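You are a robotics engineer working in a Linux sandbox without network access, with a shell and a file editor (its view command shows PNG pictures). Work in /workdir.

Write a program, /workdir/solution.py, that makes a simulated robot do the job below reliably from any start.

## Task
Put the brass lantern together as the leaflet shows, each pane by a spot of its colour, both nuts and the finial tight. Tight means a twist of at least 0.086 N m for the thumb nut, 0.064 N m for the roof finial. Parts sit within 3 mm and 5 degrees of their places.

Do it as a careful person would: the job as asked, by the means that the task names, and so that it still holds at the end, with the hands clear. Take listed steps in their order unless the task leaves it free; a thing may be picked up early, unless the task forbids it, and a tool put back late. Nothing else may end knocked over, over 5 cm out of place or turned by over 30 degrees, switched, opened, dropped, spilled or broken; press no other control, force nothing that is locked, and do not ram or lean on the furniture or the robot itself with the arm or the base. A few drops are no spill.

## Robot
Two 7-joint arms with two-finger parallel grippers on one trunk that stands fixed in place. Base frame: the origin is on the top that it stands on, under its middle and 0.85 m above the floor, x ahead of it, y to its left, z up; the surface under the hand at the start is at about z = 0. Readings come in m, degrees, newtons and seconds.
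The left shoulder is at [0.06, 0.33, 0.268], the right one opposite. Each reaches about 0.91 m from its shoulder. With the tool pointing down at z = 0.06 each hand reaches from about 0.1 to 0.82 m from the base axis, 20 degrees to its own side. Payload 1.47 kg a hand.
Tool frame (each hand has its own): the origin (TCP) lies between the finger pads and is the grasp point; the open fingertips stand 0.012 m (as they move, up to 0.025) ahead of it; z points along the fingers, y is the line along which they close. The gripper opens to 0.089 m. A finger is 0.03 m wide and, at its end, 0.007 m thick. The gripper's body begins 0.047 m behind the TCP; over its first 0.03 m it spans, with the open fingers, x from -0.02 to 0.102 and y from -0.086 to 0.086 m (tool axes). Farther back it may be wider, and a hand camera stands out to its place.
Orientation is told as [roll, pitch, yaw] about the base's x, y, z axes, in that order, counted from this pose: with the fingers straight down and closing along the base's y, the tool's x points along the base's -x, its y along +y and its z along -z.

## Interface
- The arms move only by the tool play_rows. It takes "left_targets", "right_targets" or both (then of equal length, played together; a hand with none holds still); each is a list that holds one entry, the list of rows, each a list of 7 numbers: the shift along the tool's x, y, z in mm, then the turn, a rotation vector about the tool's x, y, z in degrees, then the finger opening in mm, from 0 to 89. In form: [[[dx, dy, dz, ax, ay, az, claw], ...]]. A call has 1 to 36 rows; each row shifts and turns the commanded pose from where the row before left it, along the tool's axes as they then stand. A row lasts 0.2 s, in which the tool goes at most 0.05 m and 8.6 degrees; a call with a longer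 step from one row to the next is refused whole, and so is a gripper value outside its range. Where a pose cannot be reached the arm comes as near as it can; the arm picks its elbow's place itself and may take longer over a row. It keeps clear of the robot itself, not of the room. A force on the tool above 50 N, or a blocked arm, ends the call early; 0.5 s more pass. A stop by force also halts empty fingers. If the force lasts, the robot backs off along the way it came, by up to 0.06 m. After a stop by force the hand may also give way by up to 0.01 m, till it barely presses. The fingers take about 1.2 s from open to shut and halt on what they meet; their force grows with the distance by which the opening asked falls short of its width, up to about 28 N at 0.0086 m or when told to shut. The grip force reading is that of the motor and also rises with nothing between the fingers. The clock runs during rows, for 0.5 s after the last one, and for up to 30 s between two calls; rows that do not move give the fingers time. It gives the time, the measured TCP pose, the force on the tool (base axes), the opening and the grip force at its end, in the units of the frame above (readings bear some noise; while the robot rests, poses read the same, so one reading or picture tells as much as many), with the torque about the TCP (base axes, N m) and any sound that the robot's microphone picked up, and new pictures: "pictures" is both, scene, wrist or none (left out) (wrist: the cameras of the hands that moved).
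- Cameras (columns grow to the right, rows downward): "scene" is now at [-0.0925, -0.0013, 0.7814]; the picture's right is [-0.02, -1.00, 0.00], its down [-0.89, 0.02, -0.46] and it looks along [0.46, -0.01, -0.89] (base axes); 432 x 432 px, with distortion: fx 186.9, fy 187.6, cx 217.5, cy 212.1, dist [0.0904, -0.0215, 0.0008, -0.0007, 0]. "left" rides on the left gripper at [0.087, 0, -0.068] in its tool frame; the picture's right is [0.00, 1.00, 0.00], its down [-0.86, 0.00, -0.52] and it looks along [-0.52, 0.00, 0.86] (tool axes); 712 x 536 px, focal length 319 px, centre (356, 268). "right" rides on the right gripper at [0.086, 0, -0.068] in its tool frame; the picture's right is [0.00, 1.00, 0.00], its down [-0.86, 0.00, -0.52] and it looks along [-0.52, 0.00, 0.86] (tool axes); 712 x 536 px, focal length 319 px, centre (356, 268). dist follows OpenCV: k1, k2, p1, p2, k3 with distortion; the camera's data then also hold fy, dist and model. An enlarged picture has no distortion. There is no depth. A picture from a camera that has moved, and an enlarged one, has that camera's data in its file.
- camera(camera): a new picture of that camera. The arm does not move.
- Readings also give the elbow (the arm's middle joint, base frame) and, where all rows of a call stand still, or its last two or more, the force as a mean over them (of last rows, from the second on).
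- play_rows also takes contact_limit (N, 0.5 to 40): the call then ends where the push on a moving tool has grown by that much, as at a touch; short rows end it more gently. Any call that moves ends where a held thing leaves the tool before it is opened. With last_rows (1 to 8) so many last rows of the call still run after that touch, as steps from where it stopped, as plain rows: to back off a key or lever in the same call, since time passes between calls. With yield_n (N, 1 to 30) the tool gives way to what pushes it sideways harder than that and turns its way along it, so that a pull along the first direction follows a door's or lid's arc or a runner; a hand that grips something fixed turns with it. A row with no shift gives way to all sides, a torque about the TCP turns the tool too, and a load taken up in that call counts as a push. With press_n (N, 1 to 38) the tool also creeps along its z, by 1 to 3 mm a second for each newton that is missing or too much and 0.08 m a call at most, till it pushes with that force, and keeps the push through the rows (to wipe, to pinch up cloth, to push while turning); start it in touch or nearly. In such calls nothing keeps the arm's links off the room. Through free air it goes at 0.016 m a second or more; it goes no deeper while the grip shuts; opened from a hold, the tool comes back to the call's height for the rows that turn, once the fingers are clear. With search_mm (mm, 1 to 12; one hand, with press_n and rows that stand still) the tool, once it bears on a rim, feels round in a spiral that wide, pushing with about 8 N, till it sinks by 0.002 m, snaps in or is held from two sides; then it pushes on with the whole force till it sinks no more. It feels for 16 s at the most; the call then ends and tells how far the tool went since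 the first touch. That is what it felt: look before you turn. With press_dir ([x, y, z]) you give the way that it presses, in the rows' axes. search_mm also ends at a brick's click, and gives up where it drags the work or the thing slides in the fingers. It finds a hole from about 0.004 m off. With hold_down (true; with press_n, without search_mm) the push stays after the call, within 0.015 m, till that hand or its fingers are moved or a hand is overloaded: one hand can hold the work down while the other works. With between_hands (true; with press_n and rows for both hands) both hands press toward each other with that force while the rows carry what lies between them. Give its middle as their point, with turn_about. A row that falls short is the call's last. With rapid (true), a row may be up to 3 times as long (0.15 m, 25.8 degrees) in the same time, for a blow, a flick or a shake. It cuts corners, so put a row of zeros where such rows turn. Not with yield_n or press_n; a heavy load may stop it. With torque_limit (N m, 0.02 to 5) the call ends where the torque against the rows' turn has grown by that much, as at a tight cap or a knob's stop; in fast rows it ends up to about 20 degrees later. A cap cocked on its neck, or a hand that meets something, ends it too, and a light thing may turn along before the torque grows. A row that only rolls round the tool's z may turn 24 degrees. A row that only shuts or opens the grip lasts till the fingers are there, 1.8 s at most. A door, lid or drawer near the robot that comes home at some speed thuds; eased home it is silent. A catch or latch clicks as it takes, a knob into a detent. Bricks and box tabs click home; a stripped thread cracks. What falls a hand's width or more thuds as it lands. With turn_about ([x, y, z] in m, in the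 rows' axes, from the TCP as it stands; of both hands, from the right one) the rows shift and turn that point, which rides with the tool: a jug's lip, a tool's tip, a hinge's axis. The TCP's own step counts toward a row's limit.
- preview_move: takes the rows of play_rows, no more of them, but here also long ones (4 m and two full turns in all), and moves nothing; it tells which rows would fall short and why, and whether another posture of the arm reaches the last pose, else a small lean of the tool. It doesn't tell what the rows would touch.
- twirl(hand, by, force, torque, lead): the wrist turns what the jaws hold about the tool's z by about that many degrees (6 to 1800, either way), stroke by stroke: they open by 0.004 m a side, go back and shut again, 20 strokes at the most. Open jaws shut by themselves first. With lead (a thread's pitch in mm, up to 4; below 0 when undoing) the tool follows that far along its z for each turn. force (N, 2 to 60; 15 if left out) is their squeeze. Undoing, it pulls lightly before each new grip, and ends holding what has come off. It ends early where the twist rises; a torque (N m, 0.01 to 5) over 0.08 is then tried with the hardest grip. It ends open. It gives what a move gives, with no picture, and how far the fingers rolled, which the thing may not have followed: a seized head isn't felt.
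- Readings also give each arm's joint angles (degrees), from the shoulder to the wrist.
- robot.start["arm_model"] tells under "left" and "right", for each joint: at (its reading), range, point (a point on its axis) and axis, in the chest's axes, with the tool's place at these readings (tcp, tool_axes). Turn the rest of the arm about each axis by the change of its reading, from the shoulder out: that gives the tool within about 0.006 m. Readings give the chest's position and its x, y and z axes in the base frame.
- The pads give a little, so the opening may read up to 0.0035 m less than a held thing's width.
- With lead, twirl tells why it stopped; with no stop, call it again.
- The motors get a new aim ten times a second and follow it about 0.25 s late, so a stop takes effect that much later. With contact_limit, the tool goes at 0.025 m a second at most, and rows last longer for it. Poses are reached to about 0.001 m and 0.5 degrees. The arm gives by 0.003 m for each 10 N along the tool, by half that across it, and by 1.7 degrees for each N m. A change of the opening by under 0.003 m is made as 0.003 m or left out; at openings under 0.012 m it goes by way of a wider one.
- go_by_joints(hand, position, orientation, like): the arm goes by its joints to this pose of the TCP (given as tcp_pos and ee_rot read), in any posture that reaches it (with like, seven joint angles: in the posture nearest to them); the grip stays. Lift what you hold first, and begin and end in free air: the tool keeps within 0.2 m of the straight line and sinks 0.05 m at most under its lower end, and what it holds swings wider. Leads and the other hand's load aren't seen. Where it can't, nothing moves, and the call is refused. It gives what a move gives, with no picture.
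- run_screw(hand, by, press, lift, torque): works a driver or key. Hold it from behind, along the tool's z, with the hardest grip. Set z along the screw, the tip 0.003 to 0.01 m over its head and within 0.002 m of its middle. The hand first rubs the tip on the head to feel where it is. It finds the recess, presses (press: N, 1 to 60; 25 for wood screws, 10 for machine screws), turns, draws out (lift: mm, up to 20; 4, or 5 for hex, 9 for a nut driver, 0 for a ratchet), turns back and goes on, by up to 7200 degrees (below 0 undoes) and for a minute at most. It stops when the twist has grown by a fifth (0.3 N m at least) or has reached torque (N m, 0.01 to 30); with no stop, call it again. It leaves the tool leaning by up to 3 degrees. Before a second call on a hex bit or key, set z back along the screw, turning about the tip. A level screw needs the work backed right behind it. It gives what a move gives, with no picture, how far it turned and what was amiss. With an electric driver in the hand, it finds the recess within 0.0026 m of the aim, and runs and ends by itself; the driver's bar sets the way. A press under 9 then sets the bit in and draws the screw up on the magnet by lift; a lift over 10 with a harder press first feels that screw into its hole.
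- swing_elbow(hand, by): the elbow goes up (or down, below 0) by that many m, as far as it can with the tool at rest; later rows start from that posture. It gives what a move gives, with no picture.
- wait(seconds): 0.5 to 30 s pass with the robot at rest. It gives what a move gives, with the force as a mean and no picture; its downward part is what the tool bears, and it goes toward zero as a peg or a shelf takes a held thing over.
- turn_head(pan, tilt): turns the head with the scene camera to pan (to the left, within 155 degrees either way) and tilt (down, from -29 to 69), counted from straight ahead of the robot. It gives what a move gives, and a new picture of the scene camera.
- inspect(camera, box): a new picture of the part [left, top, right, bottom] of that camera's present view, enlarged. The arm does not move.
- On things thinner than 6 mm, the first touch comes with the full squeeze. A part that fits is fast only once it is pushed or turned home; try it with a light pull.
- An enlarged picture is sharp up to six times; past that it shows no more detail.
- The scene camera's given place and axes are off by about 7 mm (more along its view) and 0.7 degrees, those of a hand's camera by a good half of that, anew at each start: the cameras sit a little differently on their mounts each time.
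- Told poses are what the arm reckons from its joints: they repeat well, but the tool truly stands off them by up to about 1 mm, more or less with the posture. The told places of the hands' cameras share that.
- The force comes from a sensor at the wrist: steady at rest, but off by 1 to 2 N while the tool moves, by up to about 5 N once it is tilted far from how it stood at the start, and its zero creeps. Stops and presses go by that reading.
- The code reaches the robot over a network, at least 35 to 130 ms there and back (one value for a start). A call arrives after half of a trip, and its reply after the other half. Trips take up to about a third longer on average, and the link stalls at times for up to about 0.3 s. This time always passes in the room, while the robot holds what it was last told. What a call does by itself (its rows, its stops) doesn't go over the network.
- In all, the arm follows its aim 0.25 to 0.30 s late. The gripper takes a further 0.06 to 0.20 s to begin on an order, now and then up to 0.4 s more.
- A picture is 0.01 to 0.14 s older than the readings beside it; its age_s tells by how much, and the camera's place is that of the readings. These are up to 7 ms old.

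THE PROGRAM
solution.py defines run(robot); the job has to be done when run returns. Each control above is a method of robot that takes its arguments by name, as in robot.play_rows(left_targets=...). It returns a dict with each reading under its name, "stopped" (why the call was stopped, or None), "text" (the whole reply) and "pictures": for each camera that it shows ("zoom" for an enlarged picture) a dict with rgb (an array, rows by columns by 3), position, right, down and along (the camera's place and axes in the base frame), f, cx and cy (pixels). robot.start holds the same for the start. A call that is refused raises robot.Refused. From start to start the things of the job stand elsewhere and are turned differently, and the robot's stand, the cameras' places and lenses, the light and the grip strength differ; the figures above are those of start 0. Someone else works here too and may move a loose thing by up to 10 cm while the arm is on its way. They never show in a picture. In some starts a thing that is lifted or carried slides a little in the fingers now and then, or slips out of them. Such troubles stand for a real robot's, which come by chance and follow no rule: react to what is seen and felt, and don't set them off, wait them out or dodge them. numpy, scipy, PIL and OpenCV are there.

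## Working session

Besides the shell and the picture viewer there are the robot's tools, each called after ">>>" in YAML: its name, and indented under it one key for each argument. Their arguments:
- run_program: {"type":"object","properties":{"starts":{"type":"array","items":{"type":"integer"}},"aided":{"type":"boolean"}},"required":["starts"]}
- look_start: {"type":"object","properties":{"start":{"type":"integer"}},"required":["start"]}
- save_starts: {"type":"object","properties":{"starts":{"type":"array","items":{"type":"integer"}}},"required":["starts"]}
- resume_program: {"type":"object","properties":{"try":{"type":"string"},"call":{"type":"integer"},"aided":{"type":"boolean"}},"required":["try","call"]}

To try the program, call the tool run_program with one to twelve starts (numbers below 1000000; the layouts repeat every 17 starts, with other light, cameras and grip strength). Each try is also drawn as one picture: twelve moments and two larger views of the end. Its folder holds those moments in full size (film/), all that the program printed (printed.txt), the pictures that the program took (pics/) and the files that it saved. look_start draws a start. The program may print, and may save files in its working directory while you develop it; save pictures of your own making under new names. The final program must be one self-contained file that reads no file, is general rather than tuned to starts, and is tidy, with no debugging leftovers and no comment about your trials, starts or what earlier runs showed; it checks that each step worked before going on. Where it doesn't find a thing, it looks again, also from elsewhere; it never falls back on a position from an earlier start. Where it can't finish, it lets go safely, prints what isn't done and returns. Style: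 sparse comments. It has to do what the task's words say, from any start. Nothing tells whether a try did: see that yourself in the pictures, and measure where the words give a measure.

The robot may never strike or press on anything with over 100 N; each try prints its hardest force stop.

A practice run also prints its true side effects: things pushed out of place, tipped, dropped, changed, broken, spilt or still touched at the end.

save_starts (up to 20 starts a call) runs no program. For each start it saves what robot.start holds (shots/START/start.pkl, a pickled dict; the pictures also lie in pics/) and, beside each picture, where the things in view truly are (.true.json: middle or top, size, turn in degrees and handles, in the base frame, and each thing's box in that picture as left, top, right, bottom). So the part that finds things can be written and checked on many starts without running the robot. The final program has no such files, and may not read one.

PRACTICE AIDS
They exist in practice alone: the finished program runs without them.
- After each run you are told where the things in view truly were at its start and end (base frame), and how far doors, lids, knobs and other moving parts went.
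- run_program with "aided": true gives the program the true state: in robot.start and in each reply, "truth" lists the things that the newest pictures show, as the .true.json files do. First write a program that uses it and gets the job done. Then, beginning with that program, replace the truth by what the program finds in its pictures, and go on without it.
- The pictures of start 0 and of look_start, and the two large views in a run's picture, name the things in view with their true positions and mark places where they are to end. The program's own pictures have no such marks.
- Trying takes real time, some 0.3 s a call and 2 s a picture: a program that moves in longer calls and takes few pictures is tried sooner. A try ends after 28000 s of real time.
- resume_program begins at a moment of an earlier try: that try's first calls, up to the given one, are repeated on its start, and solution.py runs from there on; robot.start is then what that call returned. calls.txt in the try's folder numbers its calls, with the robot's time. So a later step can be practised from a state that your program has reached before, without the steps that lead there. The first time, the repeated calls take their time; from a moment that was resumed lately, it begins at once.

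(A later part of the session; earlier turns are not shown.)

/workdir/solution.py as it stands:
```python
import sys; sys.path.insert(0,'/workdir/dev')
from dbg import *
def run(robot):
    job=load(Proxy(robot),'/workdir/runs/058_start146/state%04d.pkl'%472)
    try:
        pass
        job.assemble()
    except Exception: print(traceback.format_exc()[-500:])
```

```bash
cd /workdir/runs/059_start146; grep -v "sight\|marks\|lantern\|^S\|lowered\|hold" log.txt | cut -c1-170 | head -70; cat printed.txt | tail -3; ls -la --time-style=full-iso log.txt o045.jpg o046.jpg o047.jpg o049.jpg o050.jpg 2>/dev/null | cut -c30-; uptime
```

```text
477 setback: there is no way to take the blue pane ([0.237, -0.0109, 0.1361], [-0.4, -1.1, 1.2], [0.21, -0.08, 0.01], [63.7, -8.2, -1.1, 142.1, -0.4, 46.6, -11.3])
500/1047 search [('blue pane', None)] 
506/1064 around blue pane [0.1931 -0.1207 0.0584] None 
510/1082 plan seat green pane right 89.79 -134.5 cost 8.875 tilt 10 
517/1096 grip green pane 0.0043 [0.5 -0.2 0.2 -0.2 0.0 -0.3] 
534/1129 plan seat red pane right -90.12 -14.64 cost 9.86 tilt 16 
541/1141 grip red pane 0.0043 [-0.2 -0.0 -0.1 -0.0 -0.0 0.0] 
558/1171 plan move green pane left None [-0.0458 -0.0000 -0.9990] [0.2756 -0.1958 0.0120] [-0.0000 0.0000 1.0000] 4.913 
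574/1208 grip green pane 0.044 [0.1 0.2 -0.2 0.0 0.2 -0.1] 
588/1239 plan seat green pane left 89.95 -134.5 cost 6.9 tilt 0.0001146 
595/1252 grip green pane 0.0043 [-0.1 -0.0 -0.1 -0.2 -0.2 -0.1] 
597/1255   stop play_rows stopped in row 1 (left hand): the held thing left the tool; the commanded pose is now the measured one 
597 setback: the part slipped out of the fingers 
621/1293 search [('green pane', ([0.276, -0.197, 0.058], 0, 89)) ('blue pane', ([0.194, -0.12, 0.058], 3, 90))] 
627/1317 plan seat blue pane left 89.82 105.5 cost 7.925 tilt 0.0001146 
644/1346 grip blue pane 0.0043 [-0.4 -0.6 0.1 -0.1 0.1 -0.1] 
661/1379 plan seat green pane left 89.86 45.32 cost 6.916 tilt 0.0001146 
668/1392 grip green pane 0.0043 [-0.2 0.4 0.3 0.2 -0.2 -0.3] 
680/1414 plan seat roof right -39.6 -59.55 cost 2.371 tilt 0.0001146 
695/1443 grip roof 0.0216 [0.1 -0.3 0.3 -0.0 -0.1 0.1] 
697/1446   stop play_rows stopped in row 5 (right hand): the held thing left the tool; the commanded pose is now the measured one 
697 setback: the part slipped out of the fingers 
725/1494 search [('roof', ([0.359, -0.313, 0.051], 1, 5))] 
725/1494 plan seat roof right -39.63 120.4 cost 1.892 tilt 0.0001146 
733/1513 grip roof 0.0216 [0.4 -0.2 -0.1 -0.1 0.0 0.2] 
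743/1537 jiggled 0.05859 [-0.5132 0.0353 0.0586] [-0.3 -0.1 2.4] 
745/1540 plan seat nut left -40 -14.73 cost 4.274 tilt 0.0001146 
760/1575 grip nut 0.0209 [-0.3 0.1 -0.9 -0.2 0.1 -0.0] 
769/1590 stud [-0.2072 -0.1803 0.0410] 0.7685 #85
774/1655 twirl [0.2281 0.0217 0.1616] 0.0312 {'stopped': None, 't': 1655.0, 'fingers rolled': 900.0, 'strokes': 6} 
775/1715 twirl [0.2280 0.0218 0.1588] 0.0308 {'stopped': None, 't': 1714.8, 'fingers rolled': 900.0, 'strokes': 6} 
776/1759 twirl [0.2284 0.0211 0.1575] 0.0308 {'stopped': 'the twist at the wrist rose to the torque asked for', 't': 1759.0, 'fingers rolled': 383.0, 'strokes': 5} 
779/1762 fitted nut [-1.1 -0.2 0.6] 0.6909 2183 #86
796/1794 plan move nut right None [0.2897 -0.0055 -0.9571] [0.2102 0.1415 0.0223] [0.8660 0.5000 0.0000] 22.82 
805/1832 grip nut 0.0196 [-0.5 0.2 -0.2 -0.2 -0.1 0.0] 
821/1866 plan move nut right 15 [-0.1780 -0.1031 -0.9786] [0.2215 0.1780 0.0155] [0.2620 0.2198 0.9397] 7.833 
828/1906 grip nut 0.0204 [0.6 0.2 0.7 -0.1 -0.2 -0.0] 
840/1930 plan seat nut right 10 -14.47 cost 1.635 tilt 0.0001146 
850/1953 grip nut 0.0209 [0.0 0.0 -1.7 -0.0 -0.0 0.0] 
858/1964 stud [-0.4439 0.0630 0.0390] 0.7567 #98
863/2022 twirl [0.3554 -0.0107 0.1618] 0.0312 {'stopped': None, 't': 2021.6, 'fingers rolled': 900.0, 'strokes': 6} 
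864/2084 twirl [0.3556 -0.0111 0.1604] 0.0308 {'stopped': None, 't': 2083.9, 'fingers rolled': 900.0, 'strokes': 7} 
865/2121 twirl [0.3560 -0.0113 0.1591] 0.0308 {'stopped': 'the twist at the wrist rose to the torque asked for', 't': 2120.8, 'fingers rolled': 388.0, 'strokes': 5} 
868/2123 fitted nut [-0.1037 -0.1135 0.4258] 0.5087 2188 #99
874/2132 plan move finial right 30 [-0.0386 -0.5313 -0.8463] [0.3515 -0.3020 0.0128] [0.0326 -0.0808 0.9962] 13.16 
885/2177 grip finial 0.0288 [0.2 0.2 0.6 0.0 -0.3 -0.0] 
897/2202 plan seat finial right -38 0.2146 cost 1.934 tilt 0.0001146 
906/2226 grip finial 0.0288 [-0.2 1.2 -0.2 0.1 -0.1 -0.0] 
915/2236 stud [-0.0899 -0.0035 0.0056] 0.7983 #107
918/2241 pressed -0.95 
921/2306 twirl [0.2926 0.0050 0.2130] 0.0424 {'stopped': None, 't': 2305.8, 'fingers rolled': 699.0, 'strokes': 10} 
922/2367 twirl [0.2919 0.0056 0.2086] 0.0424 {'stopped': None, 't': 2367.2, 'fingers rolled': 880.0, 'strokes': 6} 
923/2424 twirl [0.2914 0.0055 0.2061] 0.0424 {'stopped': 'the twist at the wrist rose to the torque asked for', 't': 2424.5, 'fingers rolled': 600.0, 'strokes': 6} 
926/2428 fitted finial [0.0339 -0.1111 -0.2307] 0.5842 2179 #108
477 setback: there is no way to take the blue pane
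597 setback: the part slipped out of the fingers
697 setback: the part slipped out of the fingers
3 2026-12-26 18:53:57.030646405 +0000 log.txt
1 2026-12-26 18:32:59.430702882 +0000 o049.jpg
3 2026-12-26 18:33:01.788794642 +0000 o050.jpg
 18:56:12 up 19:52,  0 users,  load average: 0.60, 0.30, 0.40
```

```bash
cd /workdir/dev; cat build.py; python build.py; cd /workdir; wc -l solution.py; awk 'length>120' solution.py | wc -l; python -m pyflakes solution.py 2>&1 | head; grep -n "log(\|open(\|pickle\|find\.log\|print(" solution.py; grep -n "#" solution.py; diff /tmp/solution_056.py solution.py
```

```text
"""build.py: concatenates the modules into /workdir/solution.py without the dev logging"""
import re,ast,sys
HEAD='''"""Assembles the brass lantern: base, cup, candle, columns, crown, panes, roof, thumb nuts and finial.

The hand cameras find each part by its colour and measure it by fitting its edges. Every part is measured again in the
hand and over its seat, and is lowered by touch. After a setback the whole board is looked over anew.
"""
'''
out=[]
for m in 'vis parts find arm plan job'.split():
    s=open('/workdir/dev/%s.py'%m).read()
    s=re.sub(r'^from (vis|parts|find|arm|plan) import \*\n','',s,flags=re.M)
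    s=re.sub(r'^ *(log\(|find\.log).*\n','',s,flags=re.M)
    out.append(s.strip('\n'))
text=HEAD+'\n\n\n'.join(out)+'\n'
ast.parse(text)
open(sys.argv[1] if len(sys.argv)>1 else '/workdir/solution.py','w').write(text)
print(len(text.splitlines()),'lines; longest',max(map(len,text.splitlines())))
1972 lines; longest 120
1972 solution.py
0
python3.13: No module named pyflakes
438:    tones = np.log(view.rgb[::3, ::3].reshape(-1, 3) + 4.)
439:    tones = tones[(tones[:, 1] > np.log(70)) & (tones.max(1) < np.log(245))]
448:    r, g, b = (np.log(rgb + 4) - white.astype(np.float32)).transpose(2, 0, 1)
1954:                print(f'setback: {trouble}')
1964:                print(f'setback: {trouble}')
1972:    print('not done: ' + ', '.join(left) if left else 'the lantern is together')
24:# ---------------------------------------------------------------- geometry
107:# ---------------------------------------------------------------- shapes (mm)
176:# ---------------------------------------------------------------- pictures
320:# ---------------------------------------------------------------- the kit
429:# ---------------------------------------------------------------- finding things
685:# ---------------------------------------------------------------- the arms
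916:# ---------------------------------------------------------------- planning
1203:# ---------------------------------------------------------------- the job
1266:    # ---- what is known
1285:    # ---- moving about
1338:    # ---- looking
1568:    # ---- handling
1642:            # A base that stops short has slipped and already leans on the board.
1763:    # ---- deciding
397c397
< ANY_WAY = [[np.eye(3)] + rests([55], 45) + rests([0], 15) + rests([25, -25], 30)]
---
> ANY_WAY = [[np.eye(3)] + rests([55], 45) + rests([0], 15) + rests([25, -20, -38], 30)]
399c399
< BASE = Kind('base', base_solids(), LEVEL, 5.7, tip=96, symmetry=180)
---
> BASE = Kind('base', base_solids(), LEVEL, 5.7, tip=86, symmetry=180)
425c425
< PEG = Shape(lathe([(3, 0), (3, 6), (1, 9)], 8))
---
> PEG = Shape(lathe([(3, 0), (3, 12), (1.8, 14)], 8))
1040,1041c1040,1041
< def clearance(T, width, points):
<     """Least gap between the points and the hand on its way along its z axis to T."""
---
> def clearance(T, width, opening, points):
>     """Least gap between the points and the hand, as it comes along its z axis to T and shuts to this width."""
1045,1046c1045,1046
<     low, high = hand_blocks(width).transpose(1, 0, 2)
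<     low[:, 2], high[0, 2] = -1, high[0, 2] - 4 * MM
---
>     low, high = hand_blocks(opening).transpose(1, 0, 2)
>     low[:, 2], low[0, 1], high[0, 2] = -1, width / 2, high[0, 2] - 4 * MM
1081c1081
<                 gap = min(clearance(T, opening, close), clearance(T, opening, self.feet) - .06)
---
>                 gap = min(clearance(T, width, opening, close), clearance(T, width, opening, self.feet) - .06)
1217c1217
<         self.pose = self.seat = self.aimed = self.rack = self.last_seen = None
---
>         self.pose = self.seat = self.aimed = self.rack = self.last_seen = self.trace = None
1225c1225,1226
<         self.pose, self.last_seen = None, apply(self.pose, self.kind.middle)
---
>         """Give up the pose, but keep its trace as an obstacle: the part may only be hidden."""
>         self.pose, self.last_seen, self.trace = None, apply(self.pose, self.kind.middle), self.cloud
1271c1272,1273
<         return np.vstack([self.fixtures, *(apply(T, shape.cloud) for shape, T in self.solids(*but))])
---
>         traces = [p.trace for p in self.parts if p.pose is None and p.trace is not None]
>         return np.vstack([self.fixtures, *traces, *(apply(T, shape.cloud) for shape, T in self.solids(*but))])
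1500c1502,1503
<             guesses = [self.board.rest(part.kind, R, part.cloud.mean(0)[:2]) for R in (np.eye(3), *rests([0], 30))]
---
>             ways = [np.eye(3), *rests([0, -38], 30)]
>             guesses = [self.board.rest(part.kind, R, part.cloud.mean(0)[:2]) for R in ways]
1596c1599
<             part.pose = None
---
>             part.pose = part.trace = None
1639c1642,1643
<             if self.lower(load, goal @ offset, entry) < (9 * MM if slot else entry):
---
>             # A base that stops short has slipped and already leans on the board.
>             if self.lower(load, goal @ offset, entry) < (9 * MM if slot else entry) or part is self.base:
1810a1815
>             R = R @ DOWN if grasp.pose[2, 2] > 0 else R
1822c1827,1830
<         grasps = side_grasps(kind, part.pose, self.board)
---
>         grasps, flip = side_grasps(kind, part.pose, self.board), upended(kind) @ spin(180)
>         if kind.reversible and part.pose[2, 2] < .98:
>             grasps += [g._replace(pose=flip @ g.pose, roll=-g.roll)
>                        for g in side_grasps(kind, part.pose @ flip, self.board)]
```

```bash
cd /workdir/dev; cat arm.py
```

```text
from find import *

# ---------------------------------------------------------------- the arms

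SHUT = 0.
WIDE = 89 * MM
PAD, LINK = 16 * MM, .05
TOUCH = 4.


class Setback(Exception):
    """A step did not go as planned."""


class OutOfReach(Setback):
    """The arm could not do what was asked of it."""


def told(reply, words):
    return words in (reply['stopped'] or '')


def fingertip(width):
    """How far the fingertips stand ahead of the TCP."""
    return np.sqrt(.055 ** 2 - (width / 2 - .0089) ** 2) - .03


def hand_blocks(width):
    """Blocks that hold one half of the hand, each as (low, high) corners in the tool frame."""
    y, z = width / 2, fingertip(width)
    return np.array([[(-PAD, y, z - .04), (PAD, y + .0065, z)],
                     [(-.009, y, z - .04), (.009, y + .0135, z - .009)],
                     [(-.012, y - .002, z - .06), (.012, y + .022, z - .036)],
                     [(-.012, y - .002, z - .07), (.012, y + .036, z - .048)],
                     [(-.015, 0, z - .1), (.015, .056 + .34 * width, z - .06)],
                     [(-.028, 0, -.08), (.028, .05, -.047)],
                     [(-.039, 0, -.2), (.039, .05, -.07)],
                     [(-.06, 0, -.13), (0, .02, -.086)],
                     [(0, 0, -.11), (.11, .022, -.06)]])


def strain(joints):
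    """Cost of a posture with the elbow folded tight or swung aside, or with the wrist near the end of its roll."""
    return joints[2] ** 2 + joints[4] ** 2 / 2 + 300 * max(joints[3] - 2.96, 0) + 3 * max(abs(joints[6]) - 2.5, 0)


@functools.cache
def hand_shape(width_mm, blocks=9):
    halves = hand_blocks(width_mm * MM)[:blocks].transpose(0, 2, 1) / MM
    return Shape(*(box(x, ys, z) for x, y, z in halves for ys in (y, -y[::-1])))


class Arm:
    def __init__(self, robot, name):
        self.robot, self.name, self.side = robot, name, 1 if name == 'left' else -1
        model = robot.start['arm_model'][name]
        chest = frame(np.transpose(robot.start['chest axes']), robot.start['chest position'])
        self.zero, self.limits = np.radians(model['at']), np.radians(model['range']).T + [[.07], [-.07]]
        self.points, self.axes = apply(chest, model['point']), unit(model['axis']) @ chest[:3, :3].T
        self.home = chest @ frame(Rotation.from_matrix(np.transpose(model['tool_axes'])).as_matrix(), model['tcp'])
        self.shoulder = self.points[1]
        self.rest = frame(tool_axes(160 * self.side), self.shoulder + [-.12, .45 * self.side, .2])
        _, points, axes = self.forward(self.solve(self.rest))
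        idle = np.vstack([np.linspace(points[1] * [1, 1, 0], points[1], 12), np.linspace(points[1], points[2], 12),
                          points[1] + np.outer([-.055, .055], axes[1])])
        self.others = cKDTree(np.vstack([idle * [1, -1, 1], np.linspace([-.07, 0, 0], [-.11, 0, .8], 20)]))
        self.mount, self.white = np.eye(4), None
        self.aim, self.claw, self.holding = np.eye(4), WIDE, None
        self.read(robot.start)
        self.camera = inv(self.pose) @ camera_pose(robot.start['pictures'][name])

    def forward(self, joints):
        """Tool pose, and a point and the direction of each joint's axis."""
        R, t, points, axes = np.eye(3), np.zeros(3), [], []
        turns = Rotation.from_rotvec(self.axes * (joints - self.zero)[:, None]).as_matrix()
        for step, point, axis in zip(turns, self.points, self.axes):
            points.append(R @ point + t)
            axes.append(R @ axis)
            R, t = R @ step, t + R @ (point - step @ point)
        return frame(R, t) @ self.home, np.array(points), np.array(axes)

    def distance(self, T):
        return np.linalg.norm((T[:3, 3] - self.shoulder)[:2])

    def solve(self, T, seed=None):
        """Joint angles that reach T, or None. The elbow is up, or swung aside where that helps close to the foot."""
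        if seed is not None:
            return self.settle(T, seed)
        azimuth = heading(T[:3, 3] - .2 * T[:3, 2] - self.shoulder)
        roll, found = self.side * (heading(align(T[:3, 2], -UP) @ T[:3, 0]) - azimuth), []
        for swing in (0, 1, -1) if self.distance(T) < .2 else (0,):
            seed = [-self.side * azimuth, -20, 0, 120, 0, 70, roll] + swing * np.array([-50, -20, 65, 40, 45, 0, -33])
            if (joints := self.settle(T, np.radians(wrap(seed)))) is not None:
                found.append(joints)
                if strain(joints) < .5:
                    break
        return min(found, key=strain, default=None)

    def settle(self, T, seed):
        """Joint angles near the seed that reach T, or None."""
        joints, liked = seed.copy(), np.array([0, 0, 1.1, 0, .8, 0, 0]) * np.round(seed[2] / 1.2)
        for _ in range(60):
            P, points, axes = self.forward(joints)
            error = np.r_[(T - P)[:3, 3], .3 * Rotation.from_matrix(T[:3, :3] @ P[:3, :3].T).as_rotvec()]
            J = np.vstack([np.cross(axes, P[:3, 3] - points).T, .3 * axes.T])
            inverse = J.T @ np.linalg.inv(J @ J.T + 1e-4 * np.eye(6))
            step = inverse @ error - (np.eye(7) - inverse @ J) @ ((joints - liked) * [0, 0, .5, 0, .15, 0, 0])
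            joints += step * min(1, .3 / np.abs(step).max())
            joints[:6] = joints[:6].clip(*self.limits[:, :6])
            if np.abs(step).max() < .003:
                break
        joints[6] = np.radians(wrap(np.degrees(joints[6])))
        return joints if np.linalg.norm(error) < MM and abs(joints[6]) < self.limits[1, 6] else None

    def links(self, joints):
        """Middles of the spheres that hold the wrist and the forearm."""
        T, points, axes = self.forward(joints)
        wrist, elbow = points[5], points[3]
        line = [apply(T, [0, 0, -.16]), points[6], wrist, wrist - axes[4] * (axes[4] @ (wrist - elbow)), elbow]
        housing = wrist + np.outer([-.05, .05], axes[5])
        return np.vstack([*(np.linspace(a, b, 8) for a, b in zip(line, line[1:])), housing])

    def room(self, T, joints):
        """The gap left to the robot's own body, to the other arm at rest and to the ends of the elbow and the wrist."""
        hand = apply(T, hand_shape(60).points)
        own = np.linalg.norm(np.c_[(hand - self.shoulder)[:, :2], np.maximum(.2 - hand[:, 2], 0)], axis=1)
        return min(self.others.query(self.links(joints))[0].min() - LINK - .11, self.others.query(hand)[0].min() - .1,
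                   own.min() - .08, (joints[3] - .7) / 10, (3.05 - joints[3]) / 8,
                   (self.limits[1, 6] - .1 - abs(joints[6])) / 5)

    def way_up(self, T, joints, height, margin=-.015):
        """Pose and joints to which the hand can rise from T, straight up or else back along its fingers; or None."""
        for way in (UP, -T[:3, 2]):
            if way[2] > .72:
                P = shift(*way * max(height - T[2, 3], 0) / way[2]) @ T
                high = self.solve(P, joints)
                if high is not None and abs(high[6] - joints[6]) < 1 and self.room(P, high) > margin:
                    return P, high

    def read(self, reply):
        roll, pitch, yaw = reply[self.name + '_ee_rot']
        self.pose = frame(tool_axes(yaw, pitch, roll), reply[self.name + '_tcp_pos'])
        self.width, self.joints = reply[self.name + '_width'], np.radians(reply[self.name + '_joint angles'])
        self.force = np.array(reply[self.name + '_ft_force'])
        if reply['stopped'] or not near(self.aim, self.pose, 1.5 * MM, 1):
            self.aim = self.pose
        if self.holding and (self.width < max(self.holding - 8 * MM, .4 * MM) or told(reply, 'left the tool')):
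            self.holding = None
            raise Setback('the part slipped out of the fingers')
        return reply

    def call(self, control, **arguments):
        try:
            return self.read(getattr(self.robot, control)(**arguments))
        except self.robot.Refused as refusal:
            self.aim = self.pose
            raise OutOfReach(str(refusal))

    def play(self, steps, **options):
        rows = [[*(step[:3] / MM), *np.degrees(step[3:]), self.claw / MM] for step in steps]
        return self.call('play_rows', **{self.name + '_targets': [np.array(rows).tolist()]}, **options)

    def line(self, *targets, pace=.03, touch=None):
        """Go straight from target to target. With `touch` (N), stop at a contact and return False."""
        poses = [self.aim]
        for T in targets:
            start, whole = poses[-1], untwist(inv(poses[-1]) @ T)
            count = int(max(np.linalg.norm(whole[:3]) / pace, np.degrees(np.linalg.norm(whole[3:])) / 7) + .99)
            poses += [start @ twist(whole * (k + 1) / count) for k in range(count)]
        for k in range(0, len(poses) - 1, 36):
            part = poses[k:k + 37]
            self.aim = part[-1]
            reply = self.play([untwist(inv(a) @ b) for a, b in zip(part, part[1:])],
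                              **({'contact_limit': touch} if touch else {}))
            if reply['stopped'] and touch:
                return False
            if reply['stopped']:
                raise Setback(reply['stopped'])
            if not near(self.pose, part[-1], 6 * MM):
                log('short', [(k, v) for k, v in reply.items() if not k.startswith(('left_', 'right_', 'chest', 'head', 'text', 'pict', 'stopped', 't'))], np.degrees(self.joints), self.pose[:3, 3], part[-1][:3, 3], self.force)
                raise OutOfReach('the arm fell short')
        return True

    def rub(self, path):
        """Go through these level offsets from where the hand is, pressing down lightly."""
        R, steps = self.aim[:3, :3], np.diff(path, axis=0, prepend=np.zeros((1, 3)))
        self.play(np.c_[steps @ R, 0 * steps], press_n=TOUCH, press_dir=(-R[2]).tolist())
        self.aim = self.pose

    def rise(self, height):
        """Go up to this height: straight, or else back along the fingers, or else toward the arm's mid range."""
        for attempt in range(12):
            left, inward = height - self.aim[2, 3], self.shoulder + [.27, -.15 * self.side, 0] - self.aim[:3, 3]
            if left < 5 * MM:
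                return
            detours = self.aim @ shift(z=-min(left, .05)), shift(*unit(inward[:2]) * left / 2, left) @ self.aim
            with contextlib.suppress(OutOfReach):
                if attempt % 3:
                    self.line(detours[attempt % 3 - 1], pace=.005, touch=TOUCH)
                elif top := self.way_up(self.aim, self.joints, height):
                    self.line(top[0])
        raise OutOfReach('the hand cannot get clear')

    def jump(self, T, joints):
        self.aim = T
        angles = Rotation.from_matrix(T[:3, :3] @ DOWN).as_euler('xyz', degrees=True)
        reply = self.call('go_by_joints', hand=self.name, position=T[:3, 3].tolist(), orientation=angles.tolist(),
                          like=np.degrees(joints).tolist())
        if reply['stopped']:
            raise Setback(reply['stopped'])

    def fingers(self, opening):
        self.claw, self.holding = min(opening, WIDE), None
        self.play([np.zeros(6)])

    def view(self, box):
        picture = self.robot.inspect(camera=self.name, box=box)['pictures']['zoom']
        view = View(picture, self.mount, [(hand_shape(round(self.width / MM), 6), self.pose)])
        if self.white is None:
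            self.white = white_of(view)
        view.masks = paints(view, self.white)
        return view

    def zoom(self, points, margin=12 * MM):
        """An enlarged picture of the place where these points are."""
        camera = self.robot.start['pictures'][self.name]
        p = apply(inv(self.pose @ self.camera @ self.mount), points)
        centre, depth = np.array([camera['cx'], camera['cy']]), p[:, 2:].clip(.03)
        low, high = ((p[:, :2] - margin) / depth).min(0), ((p[:, :2] + margin) / depth).max(0)
        half = centre * np.clip(((high - low) / 2 * camera['f'] / centre).max(), 1 / 6, 1)
        middle = ((low + high) / 2 * camera['f'] + centre).clip(half, 2 * centre - half)
        return self.view(np.r_[middle - half, middle + half].round().astype(int).tolist())
```

```bash
cp /workdir/solution.py /tmp/solution_060.py; cp /workdir/solution.py /workdir/dev/old/solution_060.py
```

```text
(no output)
```

>>> run_program:
  starts: [150,151,152,153,154,155,156,157,158,159,160,161]

```text
start 150: the program ran to its end; ended at 1813 s after 673 calls; force stops 0; side effects: none; picture: runs/060_start150/film.png
truly, at the start (base frame, m): lantern base middle [0.292, -0.085, 0.075], turned -90.0 degrees; candle cup middle [0.19, 0.037, 0.024], turned 123.0 degrees; short candle middle [0.361, 0.211, 0.037], turned 22.0 degrees; lantern column middle [0.207, 0.245, 0.05], turned -90.0 degrees; lantern column middle [0.207, 0.2, 0.05], turned -90.0 degrees; lantern column middle [0.207, 0.155, 0.05], turned -90.0 degrees; lantern column middle [0.257, 0.245, 0.05], turned -90.0 degrees; lantern column middle [0.257, 0.2, 0.05], turned -90.0 degrees; lantern column middle [0.257, 0.155, 0.05], turned -90.0 degrees; slotted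 crown middle [0.332, 0.09, 0.024], turned -90.0 degrees; red pane middle [0.198, -0.295, 0.059], turned -90.0 degrees; green pane middle [0.238, -0.22, 0.059], turned -90.0 degrees; blue pane middle [0.278, -0.295, 0.059], turned -90.0 degrees; red pane middle [0.278, -0.22, 0.059], turned -90.0 degrees; green pane middle [0.238, -0.295, 0.059], turned -90.0 degrees; blue pane middle [0.198, -0.22, 0.059], turned -90.0 degrees
truly, at the end (base frame, m): lantern base middle [0.292, -0.085, 0.075], turned -90.0 degrees; short candle middle [0.292, -0.086, 0.057], turned 76.0 degrees; lantern column middle [0.235, -0.118, 0.065], turned 15.0 degrees; lantern column middle [0.35, -0.118, 0.065], turned 126.0 degrees; lantern column middle [0.235, -0.051, 0.065], turned -25.0 degrees; lantern column middle [0.293, -0.019, 0.065], turned -84.0 degrees; slotted crown middle [0.292, -0.084, 0.107], turned -151.0 degrees; blue pane middle [0.264, -0.034, 0.075], turned -151.0 degrees; red pane middle [0.235, -0.084, 0.075], turned -90.0 degrees; lantern roof middle [0.294, -0.085, 0.148], turned -90.0 degrees; thumb nut middle [0.293, -0.019, 0.138], turned -118.0 degrees; thumb nut middle [0.292, -0.151, 0.138], turned -41.0 degrees; roof finial middle [0.294, -0.085, 0.198], turned -71.0 degrees
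the lantern is together

start 151: the program ran to its end; ended at 1877 s after 720 calls; force stops 0; side effects: none; picture: runs/060_start151/film.png
truly, at the start (base frame, m): lantern base middle [0.292, 0.065, 0.075], turned -90.0 degrees; candle cup middle [0.32, -0.049, 0.024], turned 98.0 degrees; short candle middle [0.255, 0.451, 0.025], turned 74.0 degrees; lantern column middle [0.207, 0.395, 0.05], turned -90.0 degrees; lantern column middle [0.207, 0.35, 0.05], turned -90.0 degrees; lantern column middle [0.207, 0.305, 0.05], turned -90.0 degrees; lantern column middle [0.257, 0.395, 0.05], turned -90.0 degrees; lantern column middle [0.257, 0.35, 0.05], turned -90.0 degrees; lantern column middle [0.257, 0.305, 0.05], turned -90.0 degrees; slotted crown middle [0.332, 0.24, 0.024], turned -90.0 degrees; red pane middle [0.198, -0.145, 0.059], turned -90.0 degrees; green pane middle [0.238, -0.07, 0.059], turned -90.0 degrees; blue pane middle [0.278, -0.145, 0.059], turned -90.0 degrees; red pane middle [0.278, -0.07, 0.059], turned -90.0 degrees; green pane middle [0.238, -0.145, 0.059], turned -90.0 degrees; blue pane middle [0.198, -0.07, 0.059], turned -90.0 degrees
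truly, at the end (base frame, m): lantern base middle [0.292, 0.065, 0.075], turned -90.0 degrees; candle cup middle [0.293, 0.064, 0.04], turned -39.0 degrees; short candle middle [0.293, 0.063, 0.057], turned -18.0 degrees; lantern column middle [0.235, 0.099, 0.065], turned -141.0 degrees; lantern column middle [0.292, 0.0, 0.065], turned 160.0 degrees; lantern column middle [0.35, 0.097, 0.065], turned 70.0 degrees; lantern column middle [0.235, 0.032, 0.065], turned -90.0 degrees; slotted crown middle [0.292, 0.064, 0.107], turned -30.0 degrees; green pane middle [0.264, 0.014, 0.075], turned -30.0 degrees; red pane middle [0.235, 0.065, 0.075], turned -90.0 degrees; lantern roof middle [0.291, 0.066, 0.148], turned 90.0 degrees; thumb nut middle [0.292, -0.001, 0.138], turned 63.0 degrees; thumb nut middle [0.292, 0.131, 0.138], turned 35.0 degrees; roof finial middle [0.291, 0.066, 0.198], turned 18.0 degrees
the lantern is together

start 152: the program ran to its end; ended at 2261 s after 861 calls; force stops 0; side effects: none; picture: runs/060_start152/film.png
truly, at the start (base frame, m): lantern base middle [0.382, -0.069, 0.075], turned -174.0 degrees; candle cup middle [0.182, 0.105, 0.024], turned -114.0 degrees; short candle middle [0.292, 0.299, 0.037], turned 97.0 degrees; lantern column middle [0.204, 0.264, 0.05], turned -90.0 degrees; lantern column middle [0.204, 0.219, 0.05], turned -90.0 degrees; lantern column middle [0.205, 0.174, 0.05], turned -90.0 degrees; lantern column middle [0.254, 0.264, 0.05], turned -90.0 degrees; lantern column middle [0.254, 0.219, 0.05], turned -90.0 degrees; lantern column middle [0.255, 0.174, 0.05], turned -90.0 degrees; slotted crown middle [0.33, 0.109, 0.024], turned -90.0 degrees; red pane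 middle [0.197, -0.276, 0.059], turned -90.0 degrees; green pane middle [0.237, -0.201, 0.059], turned -90.0 degrees; blue pane middle [0.277, -0.276, 0.059], turned -90.0 degrees; red pane middle [0.277, -0.201, 0.059], turned -90.0 degrees; green pane middle [0.237, -0.276, 0.059], turned -90.0 degrees; blue pane middle [0.197, -0.201, 0.059], turned -90.0 degrees
truly, at the end (base frame, m): lantern base middle [0.289, -0.074, 0.075], turned -174.0 degrees; short candle middle [0.288, -0.075, 0.057], turned 52.0 degrees; lantern column middle [0.355, -0.067, 0.065], turned 152.0 degrees; lantern column middle [0.262, -0.135, 0.065], turned 166.0 degrees; lantern column middle [0.25, -0.022, 0.065], turned 147.0 degrees; slotted crown middle [0.29, -0.074, 0.107], turned -174.0 degrees; green pane middle [0.237, -0.052, 0.075], turned -113.0 degrees; blue pane middle [0.244, -0.109, 0.075], turned 127.0 degrees; red pane middle [0.282, -0.018, 0.075], turned 7.0 degrees; lantern roof middle [0.289, -0.075, 0.148], turned 6.0 degrees; thumb nut middle [0.223, -0.082, 0.138], turned -178.0 degrees; thumb nut middle [0.355, -0.067, 0.138], turned 126.0 degrees; roof finial middle [0.289, -0.075, 0.198], turned 152.0 degrees
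setback: the fingers missed the cup
setback: the part slipped out of the fingers
setback: the part slipped out of the fingers
the lantern is together

start 153: the program ran to its end; ended at 2442 s after 912 calls; force stops 0; side effects: none; picture: runs/060_start153/film.png
truly, at the start (base frame, m): lantern base middle [0.292, 0.015, 0.075], turned -90.0 degrees; candle cup middle [0.212, 0.14, 0.024], turned -90.0 degrees; short candle middle [0.362, 0.338, 0.037], turned 38.0 degrees; lantern column middle [0.207, 0.345, 0.05], turned -90.0 degrees; lantern column middle [0.207, 0.3, 0.05], turned -90.0 degrees; lantern column middle [0.207, 0.255, 0.05], turned -90.0 degrees; lantern column middle [0.257, 0.345, 0.05], turned -90.0 degrees; lantern column middle [0.257, 0.3, 0.05], turned -90.0 degrees; lantern column middle [0.257, 0.255, 0.05], turned -90.0 degrees; slotted crown middle [0.332, 0.19, 0.024], turned -90.0 degrees; red pane middle [0.198, -0.195, 0.059], turned -90.0 degrees; green pane middle [0.238, -0.12, 0.059], turned -90.0 degrees; blue pane middle [0.278, -0.195, 0.059], turned -90.0 degrees; red pane middle [0.278, -0.12, 0.059], turned -90.0 degrees; green pane middle [0.238, -0.195, 0.059], turned -90.0 degrees; blue pane middle [0.198, -0.12, 0.059], turned -90.0 degrees
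truly, at the end (base frame, m): lantern base middle [0.292, 0.015, 0.075], turned -90.0 degrees; candle cup middle [0.292, 0.014, 0.04], turned -127.0 degrees; short candle middle [0.292, 0.013, 0.057], turned 171.0 degrees; lantern column middle [0.348, -0.019, 0.065], turned 124.0 degrees; lantern column middle [0.349, 0.048, 0.065], turned 167.0 degrees; lantern column middle [0.291, -0.052, 0.065], turned -157.0 degrees; lantern column middle [0.234, 0.048, 0.065], turned -159.0 degrees; lantern column middle [0.291, 0.08, 0.065], turned -98.0 degrees; lantern column middle [0.234, -0.018, 0.065], turned -131.0 degrees; slotted crown middle [0.292, 0.014, 0.107], turned -90.0 degrees; green pane middle [0.262, -0.036, 0.075], turned -30.0 degrees; blue pane middle [0.264, 0.063, 0.075], turned -150.0 degrees; red pane middle [0.235, 0.015, 0.075], turned -90.0 degrees; green pane middle [0.319, 0.064, 0.075], turned -30.0 degrees; lantern roof middle [0.292, 0.014, 0.148], turned 90.0 degrees; thumb nut middle [0.292, 0.081, 0.138], turned 87.0 degrees
setback: the part slipped out of the fingers
setback: the blue pane does not go in
setback: the part slipped out of the fingers
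setback: the finial is not where it was
the lantern is together

start 154: the program ran to its end; ended at 2157 s after 794 calls; force stops 0; side effects: none; picture: runs/060_start154/film.png
truly, at the start (base frame, m): lantern base middle [0.34, -0.098, 0.075], turned -15.0 degrees; candle cup middle [0.204, 0.039, 0.024], turned -91.0 degrees; short candle middle [0.26, 0.321, 0.025], turned 74.0 degrees; lantern column middle [0.203, 0.245, 0.05], turned -91.0 degrees; lantern column middle [0.202, 0.2, 0.05], turned -91.0 degrees; lantern column middle [0.201, 0.155, 0.05], turned -91.0 degrees; lantern column middle [0.253, 0.244, 0.05], turned -91.0 degrees; lantern column middle [0.252, 0.199, 0.05], turned -91.0 degrees; lantern column middle [0.251, 0.154, 0.05], turned -91.0 degrees; slotted crown middle [0.325, 0.087, 0.024], turned -91.0 degrees; red pane middle [0.184, -0.295, 0.059], turned -91.0 degrees; green pane middle [0.226, -0.221, 0.059], turned -91.0 degrees; blue pane middle [0.264, -0.297, 0.059], turned -91.0 degrees; red pane middle [0.266, -0.222, 0.059], turned -91.0 degrees; green pane middle [0.224, -0.296, 0.059], turned -91.0 degrees; blue pane middle [0.186, -0.22, 0.059], turned -91.0 degrees
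truly, at the end (base frame, m): lantern base middle [0.279, -0.096, 0.075], turned -15.0 degrees; lantern column middle [0.233, -0.144, 0.065], turned 38.0 degrees; lantern column middle [0.215, -0.08, 0.065], turned -173.0 degrees; slotted crown middle [0.28, -0.096, 0.107], turned -135.0 degrees; green pane middle [0.239, -0.055, 0.075], turned 45.0 degrees; blue pane middle [0.225, -0.11, 0.075], turned -75.0 degrees; lantern roof middle [0.28, -0.096, 0.148], turned -15.0 degrees; thumb nut middle [0.216, -0.08, 0.138], turned -43.0 degrees; thumb nut middle [0.343, -0.113, 0.138], turned -99.0 degrees; roof finial middle [0.28, -0.096, 0.198], turned -147.0 degrees
setback: the cup is not where it was
setback: the place is out of reach
the lantern is together

start 155: the program ran to its end; ended at 1968 s after 723 calls; force stops 0; side effects: none; picture: runs/060_start155/film.png
truly, at the start (base frame, m): lantern base middle [0.292, 0.015, 0.075], turned -90.0 degrees; candle cup middle [0.212, 0.14, 0.024], turned -90.0 degrees; short candle middle [0.325, 0.379, 0.037], turned -147.0 degrees; lantern column middle [0.207, 0.345, 0.05], turned -90.0 degrees; lantern column middle [0.207, 0.3, 0.05], turned -90.0 degrees; lantern column middle [0.207, 0.255, 0.05], turned -90.0 degrees; lantern column middle [0.257, 0.345, 0.05], turned -90.0 degrees; lantern column middle [0.257, 0.3, 0.05], turned -90.0 degrees; lantern column middle [0.257, 0.255, 0.05], turned -90.0 degrees; slotted crown middle [0.332, 0.19, 0.024], turned -90.0 degrees; red pane middle [0.198, -0.195, 0.059], turned -90.0 degrees; green pane middle [0.238, -0.12, 0.059], turned -90.0 degrees; blue pane middle [0.278, -0.195, 0.059], turned -90.0 degrees; red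 pane middle [0.278, -0.12, 0.059], turned -90.0 degrees; green pane middle [0.238, -0.195, 0.059], turned -90.0 degrees; blue pane middle [0.198, -0.12, 0.059], turned -90.0 degrees
truly, at the end (base frame, m): lantern base middle [0.292, 0.015, 0.075], turned -90.0 degrees; short candle middle [0.292, 0.014, 0.057], turned -120.0 degrees; lantern column middle [0.235, 0.049, 0.065], turned -149.0 degrees; lantern column middle [0.235, -0.017, 0.065], turned -126.0 degrees; slotted crown middle [0.292, 0.014, 0.107], turned -90.0 degrees; green pane middle [0.263, -0.035, 0.075], turned -31.0 degrees; red pane middle [0.235, 0.014, 0.075], turned -90.0 degrees; lantern roof middle [0.293, 0.015, 0.148], turned 90.0 degrees; thumb nut middle [0.292, -0.051, 0.138], turned 54.0 degrees; thumb nut middle [0.292, 0.081, 0.138], turned 90.0 degrees; roof finial middle [0.293, 0.015, 0.198], turned 157.0 degrees
the lantern is together

start 156: the program ran to its end; ended at 2647 s after 985 calls; force stops 0; side effects: none; picture: runs/060_start156/film.png
truly, at the start (base frame, m): lantern base middle [0.292, 0.065, 0.075], turned -90.0 degrees; candle cup middle [0.16, 0.195, 0.019], turned -152.0 degrees; short candle middle [0.217, 0.468, 0.011], turned 180.0 degrees; lantern column middle [0.207, 0.395, 0.05], turned -90.0 degrees; lantern column middle [0.207, 0.35, 0.05], turned -90.0 degrees; lantern column middle [0.207, 0.305, 0.05], turned -90.0 degrees; lantern column middle [0.257, 0.395, 0.05], turned -90.0 degrees; lantern column middle [0.257, 0.35, 0.05], turned -90.0 degrees; lantern column middle [0.257, 0.305, 0.05], turned -90.0 degrees; slotted crown middle [0.332, 0.24, 0.024], turned -90.0 degrees; red pane middle [0.198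, -0.145, 0.059], turned -90.0 degrees; green pane middle [0.238, -0.07, 0.059], turned -90.0 degrees; blue pane middle [0.278, -0.145, 0.059], turned -90.0 degrees; red pane middle [0.278, -0.07, 0.059], turned -90.0 degrees; green pane middle [0.238, -0.145, 0.059], turned -90.0 degrees; blue pane middle [0.198, -0.07, 0.059], turned -90.0 degrees
truly, at the end (base frame, m): lantern base middle [0.292, 0.065, 0.075], turned -90.0 degrees; short candle middle [0.292, 0.065, 0.057], turned 8.0 degrees; lantern column middle [0.349, 0.097, 0.065], turned 53.0 degrees; lantern column middle [0.234, 0.098, 0.065], turned -175.0 degrees; lantern column middle [0.349, 0.031, 0.065], turned 169.0 degrees; lantern column middle [0.292, 0.13, 0.065], turned -80.0 degrees; lantern column middle [0.291, -0.002, 0.065], turned -159.0 degrees; lantern column middle [0.234, 0.031, 0.065], turned -85.0 degrees; slotted crown middle [0.292, 0.065, 0.107], turned -31.0 degrees; green pane middle [0.264, 0.016, 0.075], turned -30.0 degrees; red pane middle [0.235, 0.065, 0.075], turned 90.0 degrees; lantern roof middle [0.291, 0.065, 0.148], turned -90.0 degrees; thumb nut middle [0.291, -0.001, 0.138], turned 35.0 degrees; thumb nut middle [0.292, 0.131, 0.138], turned 156.0 degrees; roof finial middle [0.291, 0.065, 0.198], turned 79.0 degrees
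setback: the part slipped out of the fingers
setback: the part slipped out of the fingers
setback: the part slipped out of the fingers
setback: the nut is not where it was
the lantern is together

start 157: the program ran to its end; ended at 2218 s after 833 calls; force stops 0; side effects: none; picture: runs/060_start157/film.png
truly, at the start (base frame, m): lantern base middle [0.292, 0.015, 0.075], turned -90.0 degrees; candle cup middle [0.159, 0.267, 0.018], turned -148.0 degrees; short candle middle [0.216, 0.211, 0.037], turned 39.0 degrees; lantern column middle [0.207, 0.345, 0.05], turned -90.0 degrees; lantern column middle [0.207, 0.3, 0.05], turned -90.0 degrees; lantern column middle [0.207, 0.255, 0.05], turned -90.0 degrees; lantern column middle [0.257, 0.345, 0.05], turned -90.0 degrees; lantern column middle [0.257, 0.3, 0.05], turned -90.0 degrees; lantern column middle [0.257, 0.255, 0.05], turned -90.0 degrees; slotted crown middle [0.332, 0.19, 0.024], turned -90.0 degrees; red pane middle [0.198, -0.195, 0.059], turned -90.0 degrees; green pane middle [0.238, -0.12, 0.059], turned -90.0 degrees; blue pane middle [0.278, -0.195, 0.059], turned -90.0 degrees; red pane middle [0.278, -0.12, 0.059], turned -90.0 degrees; green pane middle [0.238, -0.195, 0.059], turned -90.0 degrees; blue pane middle [0.198, -0.12, 0.059], turned -90.0 degrees
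truly, at the end (base frame, m): lantern base middle [0.292, 0.015, 0.075], turned -90.0 degrees; lantern column middle [0.235, -0.017, 0.065], turned 97.0 degrees; lantern column middle [0.235, 0.048, 0.065], turned 53.0 degrees; slotted crown middle [0.292, 0.015, 0.107], turned -91.0 degrees; green pane middle [0.264, -0.033, 0.075], turned -30.0 degrees; red pane middle [0.235, 0.016, 0.075], turned 90.0 degrees; lantern roof middle [0.293, 0.015, 0.148], turned 90.0 degrees; thumb nut middle [0.292, 0.081, 0.138], turned 116.0 degrees; thumb nut middle [0.292, -0.051, 0.138], turned 88.0 degrees; roof finial middle [0.293, 0.015, 0.198], turned 66.0 degrees
setback: the part slipped out of the fingers
the lantern is together

start 158: the program ran to its end; ended at 2588 s after 960 calls; force stops 0; side effects: none; picture: runs/060_start158/film.png
truly, at the start (base frame, m): lantern base middle [0.292, 0.015, 0.075], turned -90.0 degrees; candle cup middle [0.212, 0.14, 0.024], turned -90.0 degrees; short candle middle [0.291, 0.314, 0.037], turned -170.0 degrees; lantern column middle [0.207, 0.345, 0.05], turned -90.0 degrees; lantern column middle [0.207, 0.3, 0.05], turned -90.0 degrees; lantern column middle [0.207, 0.255, 0.05], turned -90.0 degrees; lantern column middle [0.257, 0.345, 0.05], turned -90.0 degrees; lantern column middle [0.257, 0.3, 0.05], turned -90.0 degrees; lantern column middle [0.257, 0.255, 0.05], turned -90.0 degrees; slotted crown middle [0.332, 0.19, 0.024], turned -90.0 degrees; red pane middle [0.198, -0.195, 0.059], turned -90.0 degrees; green pane middle [0.238, -0.12, 0.059], turned -90.0 degrees; blue pane middle [0.278, -0.195, 0.059], turned -90.0 degrees; red pane middle [0.278, -0.12, 0.059], turned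 -90.0 degrees; green pane middle [0.238, -0.195, 0.059], turned -90.0 degrees; blue pane middle [0.198, -0.12, 0.059], turned -90.0 degrees
truly, at the end (base frame, m): lantern base middle [0.293, 0.016, 0.075], turned -89.0 degrees; lantern column middle [0.236, 0.049, 0.065], turned -158.0 degrees; lantern column middle [0.236, -0.017, 0.065], turned -142.0 degrees; slotted crown middle [0.294, 0.016, 0.107], turned -29.0 degrees; red pane middle [0.236, 0.016, 0.075], turned -90.0 degrees; lantern roof middle [0.292, 0.017, 0.148], turned 90.0 degrees; thumb nut middle [0.292, 0.082, 0.138], turned -49.0 degrees; thumb nut middle [0.294, -0.05, 0.138], turned 45.0 degrees; roof finial middle [0.292, 0.017, 0.198], turned -170.0 degrees
setback: the part slipped out of the fingers
setback: the part slipped out of the fingers
setback: the fingers missed the nut
setback: the part slipped out of the fingers
setback: the part slipped out of the fingers
setback: the nut is not where it was
the lantern is together

start 159: the program ran to its end; ended at 2058 s after 760 calls; force stops 0; side effects: none; picture: runs/060_start159/film.png
truly, at the start (base frame, m): lantern base middle [0.292, 0.015, 0.075], turned -90.0 degrees; candle cup middle [0.404, -0.05, 0.024], turned -50.0 degrees; short candle middle [0.203, 0.422, 0.011], turned 0.0 degrees; lantern column middle [0.207, 0.345, 0.05], turned -90.0 degrees; lantern column middle [0.207, 0.3, 0.05], turned -90.0 degrees; lantern column middle [0.207, 0.255, 0.05], turned -90.0 degrees; lantern column middle [0.257, 0.345, 0.05], turned -90.0 degrees; lantern column middle [0.257, 0.3, 0.05], turned -90.0 degrees; lantern column middle [0.257, 0.255, 0.05], turned -90.0 degrees; slotted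 crown middle [0.332, 0.19, 0.024], turned -90.0 degrees; red pane middle [0.198, -0.195, 0.059], turned -90.0 degrees; green pane middle [0.238, -0.12, 0.059], turned -90.0 degrees; blue pane middle [0.278, -0.195, 0.059], turned -90.0 degrees; red pane middle [0.278, -0.12, 0.059], turned -90.0 degrees; green pane middle [0.238, -0.195, 0.059], turned -90.0 degrees; blue pane middle [0.198, -0.12, 0.059], turned -90.0 degrees
truly, at the end (base frame, m): lantern base middle [0.292, 0.015, 0.075], turned -90.0 degrees; candle cup middle [0.292, 0.014, 0.04], turned 53.0 degrees; short candle middle [0.291, 0.014, 0.057], turned 20.0 degrees; lantern column middle [0.35, -0.018, 0.065], turned 116.0 degrees; lantern column middle [0.349, 0.049, 0.065], turned 158.0 degrees; lantern column middle [0.291, -0.051, 0.065], turned -145.0 degrees; lantern column middle [0.234, 0.048, 0.065], turned 153.0 degrees; lantern column middle [0.291, 0.081, 0.065], turned -101.0 degrees; lantern column middle [0.234, -0.018, 0.065], turned -141.0 degrees; slotted crown middle [0.293, 0.014, 0.107], turned -90.0 degrees; green pane middle [0.263, -0.035, 0.075], turned -30.0 degrees; blue pane middle [0.265, 0.064, 0.075], turned -149.0 degrees; red pane middle [0.235, 0.014, 0.075], turned -90.0 degrees; lantern roof middle [0.291, 0.014, 0.148], turned -90.0 degrees; thumb nut middle [0.292, 0.081, 0.138], turned 70.0 degrees; thumb nut middle [0.292, -0.051, 0.138], turned -127.0 degrees
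setback: the roof is not where it was
the lantern is together

start 160: the program ran to its end; ended at 1985 s after 753 calls; force stops 0; side effects: none; picture: runs/060_start160/film.png
truly, at the start (base frame, m): lantern base middle [0.406, 0.01, 0.075], turned -90.0 degrees; candle cup middle [0.271, -0.025, 0.024], turned -130.0 degrees; short candle middle [0.31, 0.311, 0.037], turned 43.0 degrees; lantern column middle [0.202, 0.35, 0.05], turned -90.0 degrees; lantern column middle [0.203, 0.305, 0.05], turned -90.0 degrees; lantern column middle [0.203, 0.26, 0.05], turned -90.0 degrees; lantern column middle [0.252, 0.35, 0.05], turned -90.0 degrees; lantern column middle [0.253, 0.305, 0.05], turned -90.0 degrees; lantern column middle [0.253, 0.26, 0.05], turned -90.0 degrees; slotted crown middle [0.328, 0.195, 0.024], turned -90.0 degrees; red pane middle [0.195, -0.19, 0.059], turned -90.0 degrees; green pane middle [0.235, -0.115, 0.059], turned -90.0 degrees; blue pane middle [0.275, -0.19, 0.059], turned -90.0 degrees; red pane middle [0.275, -0.115, 0.059], turned -90.0 degrees; green pane middle [0.235, -0.19, 0.059], turned -90.0 degrees; blue pane middle [0.195, -0.115, 0.059], turned -90.0 degrees
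truly, at the end (base frame, m): lantern base middle [0.289, 0.013, 0.075], turned -89.0 degrees; short candle middle [0.289, 0.012, 0.057], turned 91.0 degrees; lantern column middle [0.231, 0.045, 0.065], turned -139.0 degrees; lantern column middle [0.232, -0.02, 0.065], turned -119.0 degrees; slotted crown middle [0.29, 0.013, 0.107], turned -89.0 degrees; red pane middle [0.232, 0.012, 0.075], turned -89.0 degrees; lantern roof middle [0.289, 0.014, 0.148], turned 91.0 degrees; thumb nut middle [0.29, -0.053, 0.138], turned -6.0 degrees; thumb nut middle [0.288, 0.079, 0.138], turned 117.0 degrees; roof finial middle [0.289, 0.014, 0.198], turned -61.0 degrees
setback: the red pane is not where it was
the lantern is together

start 161: the program ran to its end; ended at 1931 s after 721 calls; force stops 0; side effects: none; picture: runs/060_start161/film.png
truly, at the start (base frame, m): lantern base middle [0.374, 0.007, 0.075], turned 170.0 degrees; candle cup middle [0.212, 0.14, 0.024], turned -90.0 degrees; short candle middle [0.336, 0.371, 0.037], turned -80.0 degrees; lantern column middle [0.207, 0.345, 0.05], turned -90.0 degrees; lantern column middle [0.207, 0.3, 0.05], turned -90.0 degrees; lantern column middle [0.207, 0.255, 0.05], turned -90.0 degrees; lantern column middle [0.257, 0.345, 0.05], turned -90.0 degrees; lantern column middle [0.257, 0.3, 0.05], turned -90.0 degrees; lantern column middle [0.257, 0.255, 0.05], turned -90.0 degrees; slotted crown middle [0.332, 0.19, 0.024], turned -90.0 degrees; red pane middle [0.198, -0.195, 0.059], turned -90.0 degrees; green pane middle [0.238, -0.12, 0.059], turned -90.0 degrees; blue pane middle [0.278, -0.195, 0.059], turned -90.0 degrees; red pane middle [0.278, -0.12, 0.059], turned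 -90.0 degrees; green pane middle [0.238, -0.195, 0.059], turned -90.0 degrees; blue pane middle [0.198, -0.12, 0.059], turned -90.0 degrees
truly, at the end (base frame, m): lantern base middle [0.292, 0.005, 0.075], turned 170.0 degrees; short candle middle [0.291, 0.006, 0.057], turned -143.0 degrees; lantern column middle [0.25, -0.046, 0.065], turned -91.0 degrees; lantern column middle [0.228, 0.016, 0.065], turned -135.0 degrees; slotted crown middle [0.293, 0.005, 0.107], turned -130.0 degrees; green pane middle [0.249, 0.042, 0.075], turned -130.0 degrees; blue pane middle [0.239, -0.014, 0.075], turned -70.0 degrees; lantern roof middle [0.293, 0.006, 0.148], turned 170.0 degrees; thumb nut middle [0.227, 0.017, 0.138], turned 1.0 degrees; thumb nut middle [0.357, -0.006, 0.138], turned -151.0 degrees; roof finial middle [0.293, 0.006, 0.198], turned -174.0 degrees
the lantern is together
```

```bash
cd /workdir/runs; cat ../dev/mont.py; F=""; for s in $(seq 150 161); do F="$F $(ls 060_start$s/pics/*_zoom.png | sort -V | tail -1)"; done; python ../dev/mont.py 4 400 $F; echo $F; ls 060_start150 060_start150/film; ls 060_start150/pics | head -5; ls 060_start150/pics | wc -l
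```

```text
import sys, numpy as np
from PIL import Image, ImageDraw
def mont(files, out, cols=2, w=712):
    ims=[Image.open(f).convert('RGB') if isinstance(f,str) else Image.fromarray(f) for f in files]
    ims=[i.resize((w,int(i.height*w/i.width)),Image.LANCZOS) if i.width!=w else i for i in ims]
    h=max(i.height for i in ims); rows=(len(ims)+cols-1)//cols
    M=Image.new('RGB',(w*cols,h*rows))
    for k,i in enumerate(ims):
        M.paste(i,(k%cols*w,k//cols*h))
        if isinstance(files[k],str): ImageDraw.Draw(M).text((k%cols*w+3,k//cols*h+3),'/'.join(files[k].split('/')[-1:])[:-4],fill=(0,255,255))
    M.save(out)
if __name__=='__main__':
    mont(sys.argv[3:],'/workdir/pics/a.png',int(sys.argv[1]),int(sys.argv[2]))
060_start150/pics/732_zoom.png 060_start151/pics/778_zoom.png 060_start152/pics/925_zoom.png 060_start153/pics/977_zoom.png 060_start154/pics/853_zoom.png 060_start155/pics/782_zoom.png 060_start156/pics/1046_zoom.png 060_start157/pics/890_zoom.png 060_start158/pics/1024_zoom.png 060_start159/pics/816_zoom.png 060_start160/pics/813_zoom.png 060_start161/pics/779_zoom.png
060_start150:
calls.txt
film
film.png
pics
printed.txt
solution.py

060_start150/film:
00_0s.png
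01_46s.png
02_84s.png
03_161s.png
04_259s.png
05_399s.png
06_555s.png
07_765s.png
08_943s.png
09_1234s.png
10_1509s.png
11_1813s.png
000_left.json
000_left.png
000_right.json
000_right.png
000_scene.json
212
```

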